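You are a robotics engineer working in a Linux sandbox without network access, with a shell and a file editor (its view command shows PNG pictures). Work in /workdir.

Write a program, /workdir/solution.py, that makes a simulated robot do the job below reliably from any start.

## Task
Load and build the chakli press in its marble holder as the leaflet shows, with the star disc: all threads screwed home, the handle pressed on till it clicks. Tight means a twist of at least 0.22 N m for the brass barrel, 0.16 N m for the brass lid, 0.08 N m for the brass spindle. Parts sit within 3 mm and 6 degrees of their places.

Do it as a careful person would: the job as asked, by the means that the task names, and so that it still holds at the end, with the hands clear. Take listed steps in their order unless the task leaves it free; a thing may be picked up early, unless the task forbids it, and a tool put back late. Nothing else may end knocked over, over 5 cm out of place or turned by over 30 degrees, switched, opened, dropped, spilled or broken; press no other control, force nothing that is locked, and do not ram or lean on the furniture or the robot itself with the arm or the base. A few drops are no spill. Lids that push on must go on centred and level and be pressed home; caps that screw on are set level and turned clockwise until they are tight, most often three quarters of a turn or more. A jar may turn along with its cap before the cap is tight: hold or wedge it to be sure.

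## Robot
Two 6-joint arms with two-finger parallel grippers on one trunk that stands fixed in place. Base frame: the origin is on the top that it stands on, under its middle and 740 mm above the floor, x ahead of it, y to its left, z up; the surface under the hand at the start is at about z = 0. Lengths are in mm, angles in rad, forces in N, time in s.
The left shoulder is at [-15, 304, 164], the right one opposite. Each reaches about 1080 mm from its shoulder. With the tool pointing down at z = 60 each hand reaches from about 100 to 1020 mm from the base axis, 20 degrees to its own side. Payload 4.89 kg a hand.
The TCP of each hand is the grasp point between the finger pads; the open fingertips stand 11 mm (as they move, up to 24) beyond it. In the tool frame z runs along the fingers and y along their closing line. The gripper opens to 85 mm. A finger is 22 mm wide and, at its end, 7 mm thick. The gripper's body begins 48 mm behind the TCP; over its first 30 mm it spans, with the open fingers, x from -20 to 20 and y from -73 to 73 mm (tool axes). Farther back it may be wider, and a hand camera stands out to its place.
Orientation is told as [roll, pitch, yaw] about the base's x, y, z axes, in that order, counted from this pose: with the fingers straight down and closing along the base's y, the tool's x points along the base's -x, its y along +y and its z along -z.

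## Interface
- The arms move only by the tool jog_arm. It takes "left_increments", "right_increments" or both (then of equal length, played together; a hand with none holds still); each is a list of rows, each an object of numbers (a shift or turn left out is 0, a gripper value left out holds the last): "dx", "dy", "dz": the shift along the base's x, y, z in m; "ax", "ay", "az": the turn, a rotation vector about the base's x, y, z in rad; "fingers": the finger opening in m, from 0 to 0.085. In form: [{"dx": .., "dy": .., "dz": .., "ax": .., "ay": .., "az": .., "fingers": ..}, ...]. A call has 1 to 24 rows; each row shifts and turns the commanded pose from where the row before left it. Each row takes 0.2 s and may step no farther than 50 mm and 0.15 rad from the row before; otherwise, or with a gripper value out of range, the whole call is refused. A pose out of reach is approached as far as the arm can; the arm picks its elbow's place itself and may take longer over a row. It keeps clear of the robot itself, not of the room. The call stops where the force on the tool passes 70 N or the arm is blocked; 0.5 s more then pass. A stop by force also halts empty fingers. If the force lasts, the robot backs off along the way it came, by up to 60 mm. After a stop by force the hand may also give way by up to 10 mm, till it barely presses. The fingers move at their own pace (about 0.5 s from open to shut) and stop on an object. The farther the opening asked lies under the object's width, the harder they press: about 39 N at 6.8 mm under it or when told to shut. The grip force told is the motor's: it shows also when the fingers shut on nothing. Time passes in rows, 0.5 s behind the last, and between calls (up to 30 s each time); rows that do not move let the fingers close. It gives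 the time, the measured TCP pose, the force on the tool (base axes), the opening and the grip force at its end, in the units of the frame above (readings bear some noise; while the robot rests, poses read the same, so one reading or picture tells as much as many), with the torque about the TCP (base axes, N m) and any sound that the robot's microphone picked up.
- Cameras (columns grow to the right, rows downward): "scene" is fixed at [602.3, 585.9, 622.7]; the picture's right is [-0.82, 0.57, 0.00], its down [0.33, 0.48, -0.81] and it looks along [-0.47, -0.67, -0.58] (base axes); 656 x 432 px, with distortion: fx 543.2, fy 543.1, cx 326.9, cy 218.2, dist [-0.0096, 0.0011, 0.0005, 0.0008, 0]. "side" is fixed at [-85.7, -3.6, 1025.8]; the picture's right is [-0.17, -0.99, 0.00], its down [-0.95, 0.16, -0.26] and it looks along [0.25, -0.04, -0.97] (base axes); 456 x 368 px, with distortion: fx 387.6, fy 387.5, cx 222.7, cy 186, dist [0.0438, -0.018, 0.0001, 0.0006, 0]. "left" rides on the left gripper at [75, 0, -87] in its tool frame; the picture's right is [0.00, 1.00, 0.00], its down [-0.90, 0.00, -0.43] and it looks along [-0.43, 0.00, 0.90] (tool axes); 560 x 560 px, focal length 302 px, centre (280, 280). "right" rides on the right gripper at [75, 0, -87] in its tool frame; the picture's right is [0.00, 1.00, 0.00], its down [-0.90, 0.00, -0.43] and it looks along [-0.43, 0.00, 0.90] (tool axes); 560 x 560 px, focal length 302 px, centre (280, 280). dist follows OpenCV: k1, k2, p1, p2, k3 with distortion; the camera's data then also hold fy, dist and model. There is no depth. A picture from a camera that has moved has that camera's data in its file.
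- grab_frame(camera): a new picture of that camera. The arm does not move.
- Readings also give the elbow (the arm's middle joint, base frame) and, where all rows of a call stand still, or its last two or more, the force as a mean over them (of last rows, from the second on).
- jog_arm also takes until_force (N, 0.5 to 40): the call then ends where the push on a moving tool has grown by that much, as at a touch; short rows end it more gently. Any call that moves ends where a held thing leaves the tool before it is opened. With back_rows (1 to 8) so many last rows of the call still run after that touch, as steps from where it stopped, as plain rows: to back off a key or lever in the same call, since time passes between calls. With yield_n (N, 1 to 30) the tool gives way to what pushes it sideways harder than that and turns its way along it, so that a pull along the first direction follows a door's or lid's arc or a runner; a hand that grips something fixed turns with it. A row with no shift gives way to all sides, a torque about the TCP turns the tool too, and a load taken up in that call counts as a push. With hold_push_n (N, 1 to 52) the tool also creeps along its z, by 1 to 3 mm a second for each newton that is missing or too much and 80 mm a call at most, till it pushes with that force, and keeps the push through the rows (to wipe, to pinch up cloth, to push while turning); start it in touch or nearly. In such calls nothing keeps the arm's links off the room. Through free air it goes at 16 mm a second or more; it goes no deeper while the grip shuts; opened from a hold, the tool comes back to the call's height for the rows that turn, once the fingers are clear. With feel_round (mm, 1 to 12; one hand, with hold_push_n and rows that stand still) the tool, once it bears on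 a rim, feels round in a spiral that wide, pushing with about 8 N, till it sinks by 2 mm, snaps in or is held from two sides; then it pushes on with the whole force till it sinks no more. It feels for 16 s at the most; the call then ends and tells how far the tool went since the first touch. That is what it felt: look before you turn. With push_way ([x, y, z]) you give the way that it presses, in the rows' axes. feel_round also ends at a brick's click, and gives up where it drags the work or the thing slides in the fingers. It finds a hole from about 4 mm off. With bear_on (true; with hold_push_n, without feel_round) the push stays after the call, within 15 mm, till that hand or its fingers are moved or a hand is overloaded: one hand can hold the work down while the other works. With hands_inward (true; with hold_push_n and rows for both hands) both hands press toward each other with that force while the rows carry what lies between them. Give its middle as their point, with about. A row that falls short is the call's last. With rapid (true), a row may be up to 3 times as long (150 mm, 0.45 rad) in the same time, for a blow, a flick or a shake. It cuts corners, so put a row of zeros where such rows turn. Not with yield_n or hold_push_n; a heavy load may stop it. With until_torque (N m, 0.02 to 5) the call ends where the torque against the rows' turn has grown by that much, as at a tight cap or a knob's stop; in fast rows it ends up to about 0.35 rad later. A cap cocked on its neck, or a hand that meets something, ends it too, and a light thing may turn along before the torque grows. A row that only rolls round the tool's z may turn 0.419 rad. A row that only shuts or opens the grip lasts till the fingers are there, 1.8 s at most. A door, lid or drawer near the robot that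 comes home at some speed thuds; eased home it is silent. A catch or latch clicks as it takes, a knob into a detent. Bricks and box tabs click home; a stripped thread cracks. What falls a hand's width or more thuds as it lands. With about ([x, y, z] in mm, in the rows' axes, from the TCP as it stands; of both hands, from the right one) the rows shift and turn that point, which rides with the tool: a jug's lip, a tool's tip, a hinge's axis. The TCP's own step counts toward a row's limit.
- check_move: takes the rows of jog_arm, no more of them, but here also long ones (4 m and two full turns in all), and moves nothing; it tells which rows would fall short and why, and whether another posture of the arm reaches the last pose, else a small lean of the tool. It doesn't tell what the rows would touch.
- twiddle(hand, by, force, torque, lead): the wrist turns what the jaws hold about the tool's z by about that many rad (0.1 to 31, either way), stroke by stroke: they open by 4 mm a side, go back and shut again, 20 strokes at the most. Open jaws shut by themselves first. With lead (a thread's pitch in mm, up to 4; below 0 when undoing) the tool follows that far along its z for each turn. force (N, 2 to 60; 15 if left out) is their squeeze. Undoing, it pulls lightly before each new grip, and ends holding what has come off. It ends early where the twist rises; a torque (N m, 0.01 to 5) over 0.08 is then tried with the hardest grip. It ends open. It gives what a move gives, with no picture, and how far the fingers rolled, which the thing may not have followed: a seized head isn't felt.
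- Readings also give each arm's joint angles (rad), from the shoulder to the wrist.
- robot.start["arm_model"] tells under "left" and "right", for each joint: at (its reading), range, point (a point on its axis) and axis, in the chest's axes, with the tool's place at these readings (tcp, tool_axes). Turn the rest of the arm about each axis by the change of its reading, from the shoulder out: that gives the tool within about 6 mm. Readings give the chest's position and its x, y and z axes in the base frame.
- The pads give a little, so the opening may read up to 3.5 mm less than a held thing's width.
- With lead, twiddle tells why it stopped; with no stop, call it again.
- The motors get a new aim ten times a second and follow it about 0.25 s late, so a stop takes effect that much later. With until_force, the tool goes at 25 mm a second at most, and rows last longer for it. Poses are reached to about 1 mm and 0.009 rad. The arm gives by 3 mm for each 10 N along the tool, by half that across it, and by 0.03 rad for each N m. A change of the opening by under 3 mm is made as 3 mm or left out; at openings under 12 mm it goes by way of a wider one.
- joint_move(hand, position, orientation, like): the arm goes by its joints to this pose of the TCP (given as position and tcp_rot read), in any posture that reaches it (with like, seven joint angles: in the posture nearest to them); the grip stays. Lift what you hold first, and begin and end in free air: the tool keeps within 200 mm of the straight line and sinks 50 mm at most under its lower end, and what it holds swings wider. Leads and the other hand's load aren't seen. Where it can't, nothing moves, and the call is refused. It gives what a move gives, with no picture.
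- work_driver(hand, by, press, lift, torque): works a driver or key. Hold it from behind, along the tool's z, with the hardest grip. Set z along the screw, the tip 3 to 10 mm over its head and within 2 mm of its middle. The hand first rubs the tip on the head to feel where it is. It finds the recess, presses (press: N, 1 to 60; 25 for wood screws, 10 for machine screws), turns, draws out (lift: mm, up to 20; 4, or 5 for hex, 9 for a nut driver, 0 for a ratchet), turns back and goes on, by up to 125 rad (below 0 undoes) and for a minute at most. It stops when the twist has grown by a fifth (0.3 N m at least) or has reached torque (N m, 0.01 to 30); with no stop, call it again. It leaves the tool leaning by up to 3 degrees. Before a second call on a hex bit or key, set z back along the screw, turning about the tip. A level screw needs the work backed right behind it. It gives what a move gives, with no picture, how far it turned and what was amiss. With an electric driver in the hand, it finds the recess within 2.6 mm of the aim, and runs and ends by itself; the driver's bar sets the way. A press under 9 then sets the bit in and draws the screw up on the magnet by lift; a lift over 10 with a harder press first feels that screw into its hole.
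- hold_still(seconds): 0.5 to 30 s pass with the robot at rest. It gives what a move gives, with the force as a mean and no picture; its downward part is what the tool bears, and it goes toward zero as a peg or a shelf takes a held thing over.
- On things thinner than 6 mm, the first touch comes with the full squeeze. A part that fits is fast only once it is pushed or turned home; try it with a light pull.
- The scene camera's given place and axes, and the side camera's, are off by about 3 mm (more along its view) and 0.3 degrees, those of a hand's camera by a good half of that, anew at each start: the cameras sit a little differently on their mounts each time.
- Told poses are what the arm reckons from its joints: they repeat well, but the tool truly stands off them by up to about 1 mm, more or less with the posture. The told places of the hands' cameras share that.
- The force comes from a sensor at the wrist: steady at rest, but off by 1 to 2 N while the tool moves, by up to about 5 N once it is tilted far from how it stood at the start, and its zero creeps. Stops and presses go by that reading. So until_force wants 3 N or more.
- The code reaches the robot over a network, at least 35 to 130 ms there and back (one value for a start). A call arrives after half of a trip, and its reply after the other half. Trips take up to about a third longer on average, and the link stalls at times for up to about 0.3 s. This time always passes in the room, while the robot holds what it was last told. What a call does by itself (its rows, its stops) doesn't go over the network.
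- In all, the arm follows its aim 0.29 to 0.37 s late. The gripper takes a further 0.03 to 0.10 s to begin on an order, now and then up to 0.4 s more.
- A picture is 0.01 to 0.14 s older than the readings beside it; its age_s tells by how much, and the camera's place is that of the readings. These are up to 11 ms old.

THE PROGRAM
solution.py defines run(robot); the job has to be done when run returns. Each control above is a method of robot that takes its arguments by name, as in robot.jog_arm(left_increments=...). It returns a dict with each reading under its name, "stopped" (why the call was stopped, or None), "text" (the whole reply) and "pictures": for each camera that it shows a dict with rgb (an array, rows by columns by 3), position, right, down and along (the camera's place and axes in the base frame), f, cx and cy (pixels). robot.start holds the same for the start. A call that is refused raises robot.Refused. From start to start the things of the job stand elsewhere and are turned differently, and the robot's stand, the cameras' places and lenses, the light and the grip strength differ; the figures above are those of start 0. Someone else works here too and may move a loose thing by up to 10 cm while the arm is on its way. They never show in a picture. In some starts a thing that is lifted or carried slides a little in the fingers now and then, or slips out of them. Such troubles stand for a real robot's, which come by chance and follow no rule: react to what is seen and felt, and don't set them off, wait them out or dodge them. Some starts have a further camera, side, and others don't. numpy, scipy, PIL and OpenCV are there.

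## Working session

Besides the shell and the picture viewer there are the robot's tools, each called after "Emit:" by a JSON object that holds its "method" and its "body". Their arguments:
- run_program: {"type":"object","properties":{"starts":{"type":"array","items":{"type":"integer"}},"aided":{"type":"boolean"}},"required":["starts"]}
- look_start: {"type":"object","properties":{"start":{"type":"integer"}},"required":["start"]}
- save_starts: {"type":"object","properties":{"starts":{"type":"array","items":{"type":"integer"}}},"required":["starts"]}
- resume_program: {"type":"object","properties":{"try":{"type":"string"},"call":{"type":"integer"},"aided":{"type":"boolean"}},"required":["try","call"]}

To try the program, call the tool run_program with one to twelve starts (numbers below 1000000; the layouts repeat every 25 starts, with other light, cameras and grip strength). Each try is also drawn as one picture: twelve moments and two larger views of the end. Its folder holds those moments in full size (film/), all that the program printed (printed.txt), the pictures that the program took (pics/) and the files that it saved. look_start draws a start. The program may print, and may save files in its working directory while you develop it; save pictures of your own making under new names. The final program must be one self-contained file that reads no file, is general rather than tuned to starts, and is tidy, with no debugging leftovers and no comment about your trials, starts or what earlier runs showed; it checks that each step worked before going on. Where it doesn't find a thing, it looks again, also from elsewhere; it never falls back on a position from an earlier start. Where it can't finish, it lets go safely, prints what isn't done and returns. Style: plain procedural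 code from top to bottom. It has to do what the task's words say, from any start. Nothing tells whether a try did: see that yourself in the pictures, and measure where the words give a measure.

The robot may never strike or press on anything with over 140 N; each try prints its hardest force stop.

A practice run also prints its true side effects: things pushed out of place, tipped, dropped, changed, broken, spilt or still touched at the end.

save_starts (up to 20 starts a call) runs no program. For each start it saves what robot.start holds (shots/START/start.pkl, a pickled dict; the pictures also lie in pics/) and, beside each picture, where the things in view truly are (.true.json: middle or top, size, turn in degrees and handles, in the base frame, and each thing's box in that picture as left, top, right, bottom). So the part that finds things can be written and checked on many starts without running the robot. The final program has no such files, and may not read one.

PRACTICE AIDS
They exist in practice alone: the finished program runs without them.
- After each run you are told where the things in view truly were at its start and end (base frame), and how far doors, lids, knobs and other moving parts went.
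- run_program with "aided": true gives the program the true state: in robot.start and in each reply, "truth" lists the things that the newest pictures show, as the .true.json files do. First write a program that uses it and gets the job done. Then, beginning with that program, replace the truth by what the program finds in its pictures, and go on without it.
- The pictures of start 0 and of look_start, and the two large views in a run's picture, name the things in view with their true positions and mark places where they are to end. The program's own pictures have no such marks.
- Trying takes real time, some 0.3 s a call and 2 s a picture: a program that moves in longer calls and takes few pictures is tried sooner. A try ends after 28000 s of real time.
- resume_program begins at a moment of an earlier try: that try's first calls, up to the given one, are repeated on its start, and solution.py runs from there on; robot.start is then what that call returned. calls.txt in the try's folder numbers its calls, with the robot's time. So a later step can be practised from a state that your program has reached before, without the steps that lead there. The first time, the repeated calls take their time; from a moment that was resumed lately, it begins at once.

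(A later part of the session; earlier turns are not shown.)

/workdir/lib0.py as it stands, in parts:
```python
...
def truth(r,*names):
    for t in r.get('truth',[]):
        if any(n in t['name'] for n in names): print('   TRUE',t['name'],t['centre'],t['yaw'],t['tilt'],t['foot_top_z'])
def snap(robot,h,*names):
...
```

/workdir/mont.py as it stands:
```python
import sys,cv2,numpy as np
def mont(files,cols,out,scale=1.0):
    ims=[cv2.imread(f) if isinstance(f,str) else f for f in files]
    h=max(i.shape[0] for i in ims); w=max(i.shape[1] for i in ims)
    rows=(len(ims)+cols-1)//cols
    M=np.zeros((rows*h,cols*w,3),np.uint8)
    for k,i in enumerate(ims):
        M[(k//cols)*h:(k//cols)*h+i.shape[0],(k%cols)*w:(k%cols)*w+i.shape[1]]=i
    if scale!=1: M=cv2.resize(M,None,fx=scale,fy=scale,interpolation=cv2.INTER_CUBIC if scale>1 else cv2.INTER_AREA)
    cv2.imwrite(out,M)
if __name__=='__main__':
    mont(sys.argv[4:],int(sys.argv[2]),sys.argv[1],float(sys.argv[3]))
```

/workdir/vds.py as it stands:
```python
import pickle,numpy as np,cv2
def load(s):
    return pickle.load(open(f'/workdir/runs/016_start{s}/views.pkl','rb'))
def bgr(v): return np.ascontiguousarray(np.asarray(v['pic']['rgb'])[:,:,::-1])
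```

View /workdir/v/a.png

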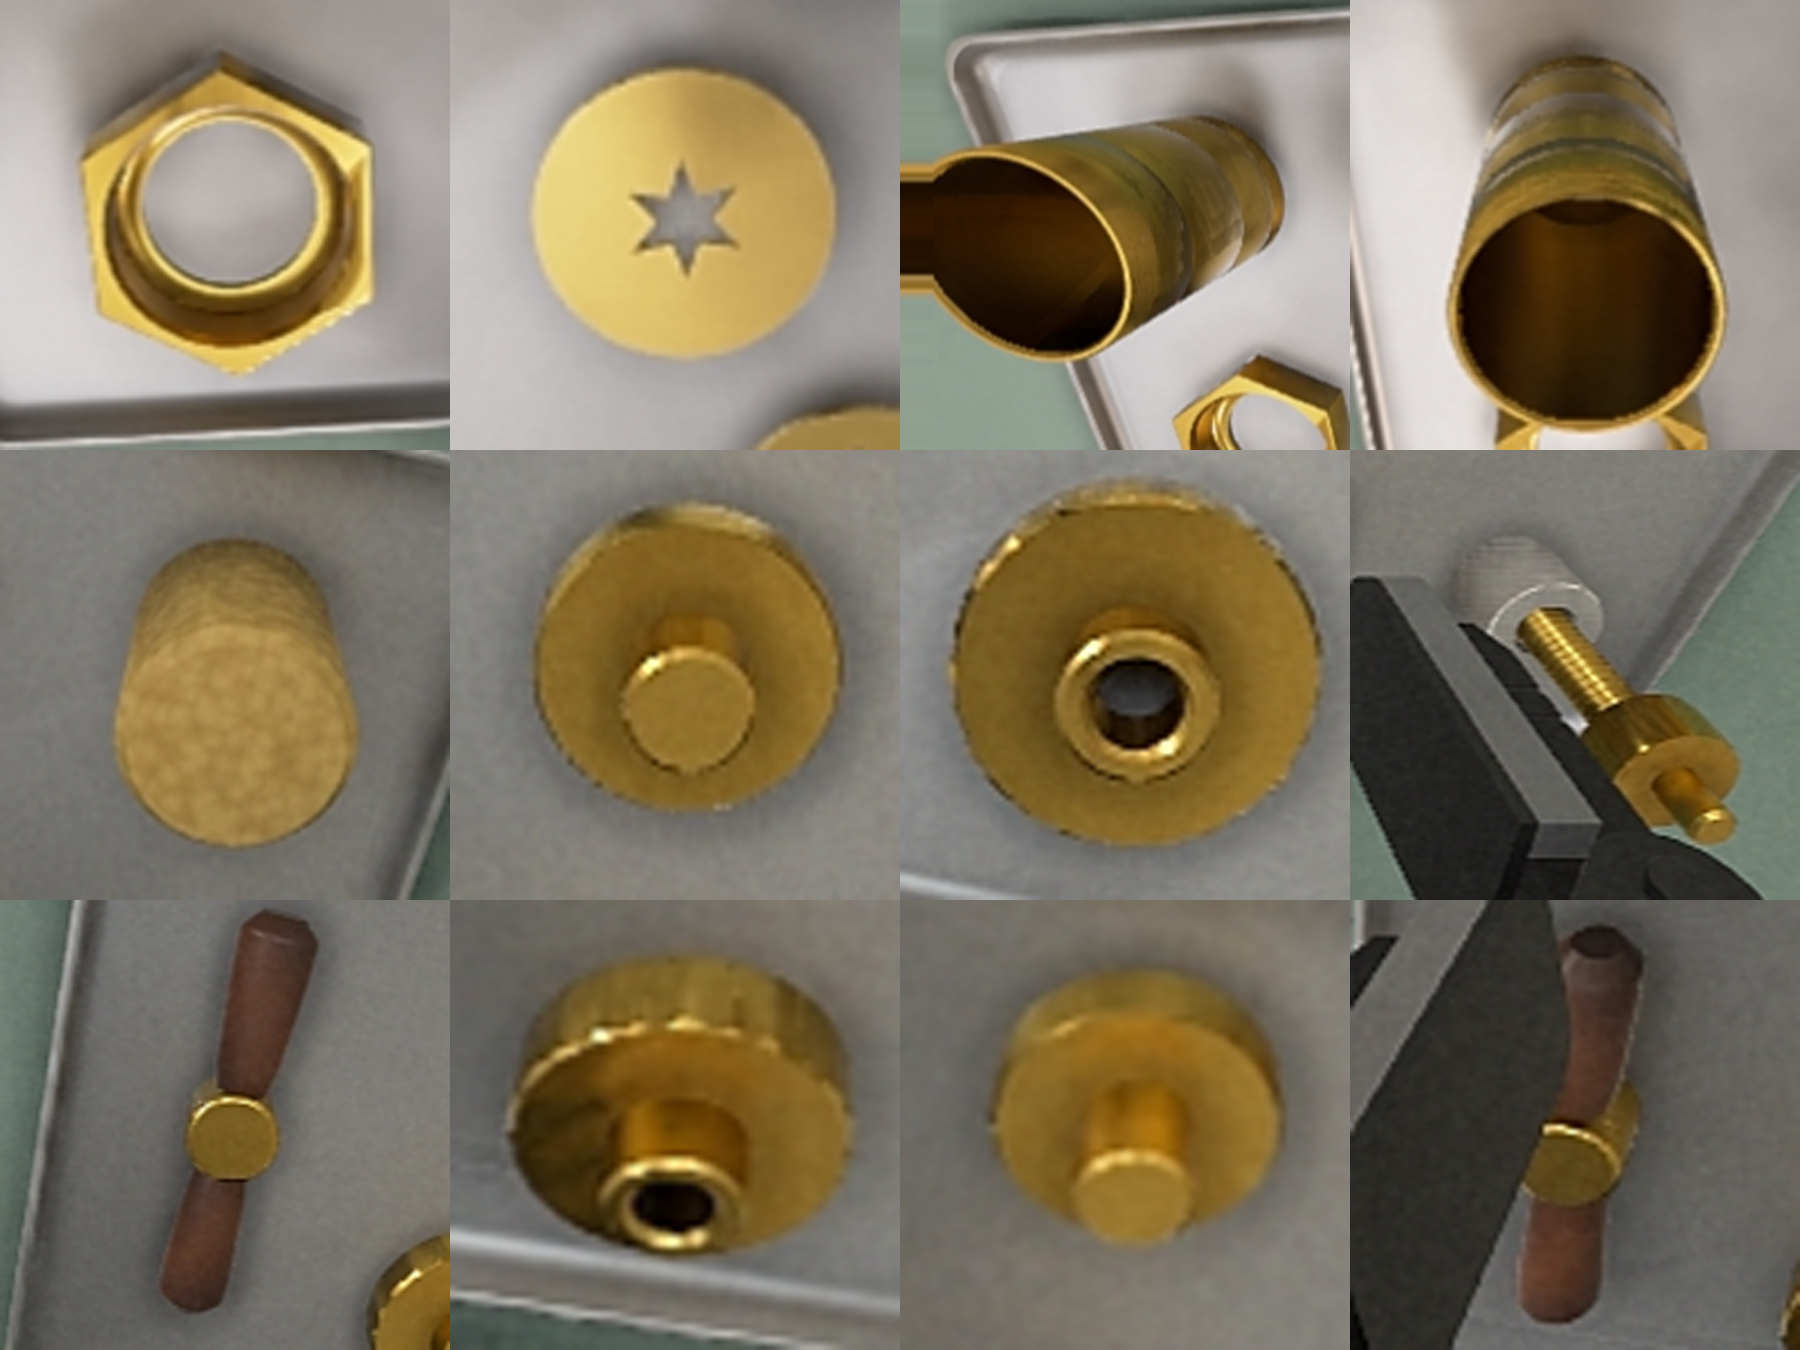

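```bash
cd /workdir && cat > vis0.py <<'E'
import numpy as np, cv2
from scipy.spatial.transform import Rotation as Rot
from scipy.ndimage import map_coordinates, gaussian_filter1d
from scipy.optimize import least_squares

def camera(pic, fix=np.zeros(6)):
    R=np.column_stack([pic['right'],pic['down'],pic['along']]).astype(float)
    U,_,Vt=np.linalg.svd(R); R=U@Vt
    return dict(p=np.array(pic['position'],float)+R@fix[:3],R=R@Rot.from_rotvec(fix[3:]).as_matrix(),f=pic['f'],c=np.array([pic['cx'],pic['cy']])-0.5)
def project(cam,P):
    c=(np.asarray(P,float)-cam['p'])@cam['R']
    return c[...,:2]/c[...,2:]*cam['f']+cam['c']
def drum(*rings,n=48):
    a=np.arange(n)*2*np.pi/n
    return np.vstack([np.column_stack([r*np.cos(a),r*np.sin(a),np.full(n,z)]) for r,z in rings])
def make_view(pic,fix=np.zeros(6)):
    im=cv2.GaussianBlur(np.asarray(pic['rgb'],np.float32),(0,0),0.6)
    R,G,B=im[...,0],im[...,1],im[...,2]
    v=camera(pic,fix); v['pic']=pic
    v['warm']=(R-B)/(R+B+30); v['pale']=(R-G)/(R+G+30); v['light']=np.log(R+G+B+30)
    return v
def sample(img,uv):
    return map_coordinates(img,[uv[...,1],uv[...,0]],order=1,mode='nearest')
def outline(v,shape,pos,rot,step=2.0):
    hulls=[];pts=[]
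    for piece in shape:
        uv=project(v,piece@rot.T+pos)
        i=cv2.convexHull(uv.astype(np.float32),returnPoints=False)[:,0]
        a,b=uv[i],uv[np.roll(i,-1)]
        L=np.linalg.norm(b-a,axis=1)+1e-9
        n=np.column_stack([b[:,1]-a[:,1],a[:,0]-b[:,0]])/L[:,None]
        hulls.append((n,(n*a).sum(1)))
        c=np.r_[0,np.cumsum(L)]; s=np.arange(step/2,c[-1],step); k=np.searchsorted(c,s)-1
        t=((s-c[k])/L[k])[:,None]
        pts.append((piece[i][k]*(1-t)+piece[np.roll(i,-1)][k]*t,n[k]))
    PP=[];NN=[]
    for j,(P,n) in enumerate(pts):
        uv=project(v,P@rot.T+pos)
        keep=((uv>4)&(uv<555)).all(1)
        for m,(hn,hd) in enumerate(hulls):
            if m!=j: keep&=(uv@hn.T-hd).max(1)>1.5
        PP.append(P[keep]);NN.append(n[keep])
    return np.vstack(PP),np.vstack(NN)
def edges(v,shape,pos,rot,shade,reach,least):
    P,n=outline(v,shape,pos,rot)
    uv=project(v,P@rot.T+pos)
    s=np.arange(-reach-2,reach+2.01,0.5)
    prof=sample(v[shade],uv[:,None]+s[None,:,None]*n[:,None])
    g=-gaussian_filter1d(prof,1.5,axis=1,order=1,mode='nearest')*2
    w=g*np.exp(-0.5*(s/reach)**2)
    k=3+np.argmax(w[:,3:-3],axis=1); r=np.arange(len(k))
    for _ in range(2):
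        k=np.clip(k+(g[r,k+1]>g[r,k])-(g[r,k-1]>g[r,k]).astype(int),1,len(s)-2)
    a,b,c=g[r,k-1],g[r,k],g[r,k+1]
    d=s[k]+0.5*np.clip(0.5*(a-c)/np.minimum(a-2*b+c,-1e-9),-1,1)
    ok=b>least
    return P,uv+d[:,None]*n,n,ok,d,b
E
cat > t1.py <<'E'
from vds import *
from vis0 import *
np.set_printoptions(precision=2,suppress=True,linewidth=200)
HOLDER=[drum((70,0),(70,22),n=120)]
I=np.eye(3)
for s in (3,6,10,21):
    V=load(s)
    for h in ('right','left'):
        vs=[v for v in V if v['hand']==h and v['tag'] in('cal','survey0')]
        T=[t for t in vs[0]['truth'] if 'holder' in t['name']][0]
        views=[make_view(v['pic']) for v in vs]
        x=np.r_[np.zeros(6),T['centre'][:2],0.0]
        for reach in (6,3,2):
            E=[]
            for v in views:
                v.update(camera(v['pic'],x[:6]))
                P,uv,n,ok,d,b=edges(v,HOLDER,np.r_[x[6:8],0],I,'pale',reach,0.012)
                ok&=(P[:,2]>21.9)&(uv[:,1]<315)
                E.append((v['pic'],P[ok],uv[ok],n[ok]))
            def res(x,split=False):
                r=[((project(camera(p,x[:6]),P+np.r_[x[6:8],0])-uv)*n).sum(1)+x[8] for p,P,uv,n in E]
                if split: return r
                return np.concatenate(r+[x[:3]/2,x[3:6]/0.003])
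            x=least_squares(res,x,loss='cauchy',f_scale=0.5,x_scale=[1,1,1,.003,.003,.003,1,1,1]).x
        print(s,h,'fix',x[:3],np.degrees(x[3:6]),'holder err',x[6:8]-T['centre'][:2],'bias',round(x[8],2))
        out=[]
        for (p,P,uv,n) in E:
            f=lambda y:((project(camera(p,x[:6]),P+np.r_[x[6:8]+y,0])-uv)*n).sum(1)+x[8]
            r=least_squares(f,[0,0],loss='cauchy',f_scale=0.5)
            out.append(f'{r.x} {np.median(abs(r.fun)):.2f}')
        print('    ',' | '.join(out))
E
python3 t1.py
```

```text
3 right fix [0.25 1.45 2.25] [ 0.11 -0.23  0.26] holder err [-1.36 -0.38] bias 0.71
     [0.04 0.12] 0.19 | [ 0.05 -0.09] 0.26 | [-0.24 -0.1 ] 0.21 | [ 0.24 -0.23] 0.33 | [ 0.04 -0.12] 0.25 | [-0.02  0.2 ] 0.23 | [0.08 0.02] 0.26
3 left fix [-1.43 -0.09  0.65] [0.16 0.02 0.08] holder err [-0.49 -0.71] bias 0.82
     [ 0.02 -0.06] 0.14 | [-0.03  0.25] 0.19 | [ 0.02 -0.05] 0.18 | [ 0.02 -0.26] 0.19 | [ 0.01 -0.09] 0.16 | [0.01 0.12] 0.19 | [-0.   -0.02] 0.23
6 right fix [0.08 1.84 1.07] [ 0.16 -0.03  0.28] holder err [0.58 1.3 ] bias 0.39
     [0.06 0.08] 0.14 | [ 0.01 -0.03] 0.15 | [ 0.02 -0.03] 0.12 | [-0.05  0.04] 0.15 | [-0.03  0.05] 0.15 | [ 0.01 -0.03] 0.14 | [-0.    0.01] 0.19
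6 left fix [ 0.93 -1.3  -2.31] [ 0.08  0.27 -0.2 ] holder err [0.28 0.8 ] bias 0.94
     [ 0.15 -0.1 ] 0.14 | [-0.02 -0.01] 0.17 | [-0.08  0.2 ] 0.16 | [ 0.18 -0.14] 0.20 | [-0.1   0.02] 0.18 | [-0.07  0.01] 0.17 | [ 0.06 -0.04] 0.15
10 right fix [1.99 0.38 1.13] [ 0.05 -0.01  0.13] holder err [ 0.61 -0.25] bias 0.64
     [ 0.26 -0.14] 0.12 | [0.01 0.08] 0.13 | [-0.17 -0.15] 0.13 | [0.11 0.08] 0.12 | [0.   0.06] 0.14 | [-0.06  0.  ] 0.12 | [ 0.05 -0.  ] 0.17
10 left fix [-0.28  1.68 -0.56] [ 0.09  0.04 -0.09] holder err [1.01 0.15] bias 0.89
     [-0.14 -0.1 ] 0.17 | [ 0.04 -0.02] 0.22 | [0.1  0.07] 0.18 | [-0.01 -0.08] 0.22 | [-0.01  0.07] 0.18 | [-0.01  0.03] 0.18 | [-0.05 -0.03] 0.18
21 right fix [-0.91  1.73 -3.46] [ 0.09 -0.11  0.02] holder err [-0.43 -0.34] bias 0.69
     [-0.07  0.03] 0.14 | [ 0.01 -0.03] 0.14 | [ 0.09 -0.04] 0.11 | [0.05 0.14] 0.11 | [0.03 0.13] 0.12 | [-0.09 -0.14] 0.10 | [-0.02  0.01] 0.10
21 left fix [-2.18 -1.05  2.86] [-0.06  0.08 -0.14] holder err [-0.5   0.11] bias 0.33
     [ 0.1  -0.09] 0.13 | [-0.   0.1] 0.15 | [0.03 0.01] 0.12 | [-0.   0.1] 0.16 | [-0.08 -0.14] 0.12 | [-0.05  0.04] 0.13 | [ 0.03 -0.02] 0.17
```

```bash
cd /workdir && cat > t2.py <<'E'
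from vds import *
from vis0 import *
import pickle
np.set_printoptions(precision=2,suppress=True,linewidth=200)
HOLDER=[drum((70,0),(70,21),(69,22),n=120)]
I=np.eye(3)
FIX={}
for s in (3,6,10,21):
    V=load(s)
    for h in ('right','left'):
        vs=[v for v in V if v['hand']==h and v['tag'] in('cal','survey0')]
        T=[t for t in vs[0]['truth'] if 'holder' in t['name']][0]
        views=[make_view(v['pic']) for v in vs]
        x=np.r_[np.zeros(6),T['centre'][:2],0.0]
        for reach in (6,3,2):
            E=[]
            for v in views:
                v.update(camera(v['pic'],x[:6]))
                P,uv,n,ok,d,b=edges(v,HOLDER,np.r_[x[6:8],0],I,'pale',reach,0.012)
                ok&=(P[:,2]>20.9)&(uv[:,1]<315)
                E.append((v['pic'],P[ok],uv[ok],n[ok]))
            def res(x,split=False):
                r=[((project(camera(p,x[:6]),P+np.r_[x[6:8],0])-uv)*n).sum(1)+x[8] for p,P,uv,n in E]
                return np.concatenate(r+[x[:3]/2,x[3:6]/0.003])
            x=least_squares(res,x,loss='cauchy',f_scale=0.5,x_scale=[1,1,1,.003,.003,.003,1,1,1]).x
        print(s,h,'fix',x[:3],np.degrees(x[3:6]),'holder err',x[6:8]-T['centre'][:2],'bias',round(x[8],2))
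        FIX[s,h]=x[:6]
pickle.dump(FIX,open('fix.pkl','wb'))
E
python3 t2.py
cat > t3.py <<'E'
from vds import *
from vis0 import *
import pickle
np.set_printoptions(precision=2,suppress=True,linewidth=200)
FIX=pickle.load(open('fix.pkl','rb'))
I=np.eye(3)
def hexa(a,z0,z1): return drum((a/np.cos(np.pi/6),z0),(a/np.cos(np.pi/6),z1),n=6)
M={'brass ring':('right',lambda q:[hexa(q[0],0,q[1])],[27,18]),
 'star disc':('right',lambda q:[drum((q[0],q[1]-2),(q[0],q[1]))],[22,2]),
 'brass barrel':('right',lambda q:[drum((q[0],0),(q[1],q[2]))],[22.5,22.5,85]),
 'chilled dough log':('left',lambda q:[drum((q[0],0),(q[1],q[2]))],[19.5,19.5,56]),
 'brass piston':('left',lambda q:[drum((q[0],0),(q[0],q[1])),drum((q[2],8),(q[2],q[3]))],[19.5,8,8,24]),
 'brass lid':('left',lambda q:[drum((q[0],0),(q[0],q[1])),drum((q[2],8),(q[2],q[3]))],[26.5,13,10,24]),
 'brass spindle':('left',lambda q:[drum((q[0],24),(q[0],56)),drum((q[1],q[2]),(q[1],q[3])),drum((q[4],70),(q[4],q[5]))],[5,13,56,70,4,82]),
}
for name,(h,mk,q0) in M.items():
  for s in (3,6,10,21):
    V=[v for v in load(s) if v['hand']==h and v['tag']!='park']
    T=[t for v in V for t in v['truth'] if t['name']==name][0]
    R=Rot.from_euler('z',T['yaw'],degrees=True).as_matrix()
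    z0=T['foot_top_z'][0]
    views=[make_view(v['pic'],FIX[s,h]) for v in V]
    x=np.r_[T['centre'][:2],q0]
    for reach in (4,2,2):
        E=[]
        for v in views:
            sh=mk(x[2:]); pos=np.r_[x[:2],z0]
            c=project(v,pos+[0,0,10])
            if not(0<c[0]<560 and 0<c[1]<400): continue
            try: P,uv,n,ok,d,b=edges(v,sh,pos,R,'warm',reach,0.04)
            except Exception as e: continue
            ok&=(uv[:,1]<315)|((abs(uv[:,0]-280)<100)&(uv[:,1]<480))
            # piece index
            idx=np.argmin([abs((project(v,pc@R.T+pos)@n.T).max(0)-(project(v,P@R.T+pos)*n).sum(1)) for pc in sh],axis=0)
            E.append((v,idx[ok],uv[ok],n[ok]))
        def res(x):
            sh=mk(x[2:]); pos=np.r_[x[:2],z0]; out=[]
            for v,idx,uv,n in E:
                sup=np.array([(project(v,pc@R.T+pos)@n.T).max(0) for pc in sh])
                out.append(sup[idx,np.arange(len(idx))]-(uv*n).sum(1))
            return np.concatenate(out+[(x[2:]-q0)/5])
        r=least_squares(res,x,loss='cauchy',f_scale=0.5); x=r.x
    print(name,s,x[:2]-T['centre'][:2],x[2:],len(E),np.median(abs(r.fun)).round(2))
E
python3 t3.py
```

```text
3 right fix [0.25 1.03 3.15] [ 0.11 -0.23  0.26] holder err [-1.36 -0.38] bias 0.71
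3 left fix [-1.44 -0.52  1.55] [0.16 0.02 0.08] holder err [-0.49 -0.71] bias 0.82
6 right fix [0.1  1.4  1.98] [ 0.15 -0.03  0.28] holder err [0.58 1.31] bias 0.39
6 left fix [ 0.93 -1.74 -1.39] [ 0.07  0.27 -0.2 ] holder err [0.28 0.8 ] bias 0.94
10 right fix [ 1.99 -0.05  2.02] [ 0.05 -0.01  0.12] holder err [ 0.62 -0.25] bias 0.64
10 left fix [-0.27  1.25  0.32] [ 0.09  0.04 -0.08] holder err [1.02 0.15] bias 0.9
21 right fix [-0.89  1.3  -2.56] [ 0.09 -0.12  0.02] holder err [-0.43 -0.34] bias 0.69
21 left fix [-2.16 -1.48  3.75] [-0.06  0.07 -0.13] holder err [-0.5   0.11] bias 0.33
brass ring 3 [-1.18 -0.5 ] [26.35 17.27] 5 0.5
brass ring 6 [0.89 3.35] [27.44 13.09] 5 0.44
brass ring 10 [1.44 0.75] [26.36 17.38] 5 0.46
brass ring 21 [ 0.81 -0.57] [26.3  17.59] 5 0.43
star disc 3 [-1.28 -0.72] [22.22  1.31] 6 0.2
star disc 6 [0.3  1.56] [22.23  2.45] 6 0.18
star disc 10 [ 0.81 -0.02] [22.23  2.33] 6 0.17
star disc 21 [-0.02 -0.23] [22.27  1.61] 6 0.22
brass barrel 3 [-1.25 -1.02] [21.52 22.06 83.97] 7 0.45
brass barrel 6 [0.76 1.14] [21.67 22.24 84.96] 7 0.38
brass barrel 10 [0.49 0.21] [21.66 22.31 84.55] 8 0.42
brass barrel 21 [-0.55 -0.71] [21.69 22.21 84.18] 7 0.51
chilled dough log 3 [-1.16 -1.44] [17.73 19.24 52.94] 9 0.41
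chilled dough log 6 [0.74 0.71] [17.94 19.3  52.74] 10 0.42
chilled dough log 10 [0.63 0.36] [17.72 19.15 53.2 ] 9 0.38
chilled dough log 21 [-0.29 -0.07] [18.03 19.27 53.02] 9 0.31
brass piston 3 [-0.64 -1.19] [19.12  9.33  6.72 23.88] 10 0.33
brass piston 6 [0.05 0.79] [19.02  9.84  6.72 23.86] 11 0.44
brass piston 10 [ 0.55 -0.45] [18.97  9.49  6.84 23.76] 10 0.41
brass piston 21 [-0.31  0.17] [19.22  9.51 -7.39 23.22] 10 0.38
brass lid 3 [-0.37 -1.45] [25.41 12.15 10.   24.  ] 7 0.32
brass lid 6 [0.97 0.41] [25.56 12.09 10.   24.  ] 8 0.39
brass lid 10 [ 1.31 -0.74] [25.59 12.02 10.   24.  ] 7 0.34
brass lid 21 [-0.59  0.1 ] [25.72 12.12 10.   24.  ] 8 0.27
brass spindle 3 [-0.42 -0.23] [ 5.54 12.   59.99 70.88  3.92 81.73] 7 0.35
brass spindle 6 [0.07 1.32] [ 5.69 12.19 59.6  70.67  3.83 81.69] 7 0.49
brass spindle 10 [1.24 0.29] [ 5.56 12.04 60.02 70.47  3.89 81.65] 7 0.49
brass spindle 21 [-0.3   0.52] [ 5.8  12.34 58.94 70.2   4.08 81.45] 7 0.25
```

```bash
cd /workdir && for r in 006 007 008 009 010 011 012 013 014 015; do echo $r $(ls runs/${r}_start0/pics | grep png | tr '\n' ' '); done; cat runs/006_start0/pics/$(ls runs/006_start0/pics | grep json | tail -1) | head -c 900
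```

```text
006 000_left.png 000_right.png 000_scene.png 000_side.png 005_left.png 042_right.png 044_right.png 045_scene.png 055_right.png
007 057_right.png 063_right.png 065_right.png 069_right.png 071_right.png 073_right.png 077_right.png 080_right.png 083_right.png 085_right.png 087_right.png 089_right.png 094_right.png 098_right.png 100_right.png
008 102_right.png 106_right.png 108_right.png 110_right.png 113_right.png 116_right.png 119_right.png
009 118_right.png 124_right.png 126_right.png 130_right.png 135_right.png 139_right.png 143_right.png
010 119_right.png 125_right.png 129_right.png 133_right.png 139_left.png 141_left.png 146_left.png 149_left.png 152_left.png 155_left.png 157_left.png 159_left.png 162_left.png 166_left.png 168_left.png
011 160_left.png 163_left.png 166_left.png 169_left.png 171_left.png 173_left.png 176_left.png 179_left.png 182_left.png 184_left.png 186_left.png
012 187_left.png 192_left.png 194_left.png 196_left.png 200_left.png 204_left.png 206_left.png 209_left.png 214_left.png 220_left.png 226_left.png 242_left.png 246_left.png
013 248_left.png 251_left.png 253_left.png 256_left.png 259_left.png 264_left.png 266_left.png 268_left.png 274_left.png 279_left.png 285_left.png 290_left.png 299_left.png 303_left.png
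014 305_left.png 309_left.png 311_left.png 314_left.png 317_left.png 319_left.png 321_left.png 326_left.png 330_left.png 334_left.png 338_left.png
015 340_left.png 344_left.png 351_left.png 355_left.png 359_left.png 362_left.png
{"position": [239.8, 193.2, 207.2], "right": [-1.0, 0.001, 0.0047], "down": [0.0029, 0.9005, 0.4347], "along": [-0.0037, 0.4347, -0.9005], "f": 302.0, "cx": 280.0, "cy": 280.0, "age_s": 0.019}
```

```bash
cd /workdir && python3 -c "
import mont,cv2
fs=['007_start0/pics/063_right','007_start0/pics/065_right','007_start0/pics/083_right','008_start0/pics/102_right','008_start0/pics/106_right','011_start0/pics/163_left','011_start0/pics/179_left','012_start0/pics/194_left','012_start0/pics/196_left','013_start0/pics/256_left','013_start0/pics/259_left','014_start0/pics/314_left']
ims=[]
for f in fs:
    im=cv2.imread('runs/'+f+'.png'); cv2.putText(im,f[-9:],(5,25),0,0.8,(0,0,255),2); ims.append(im)
mont.mont(ims,4,'v/a.png',0.85)
"
```

```text
(no output)
```

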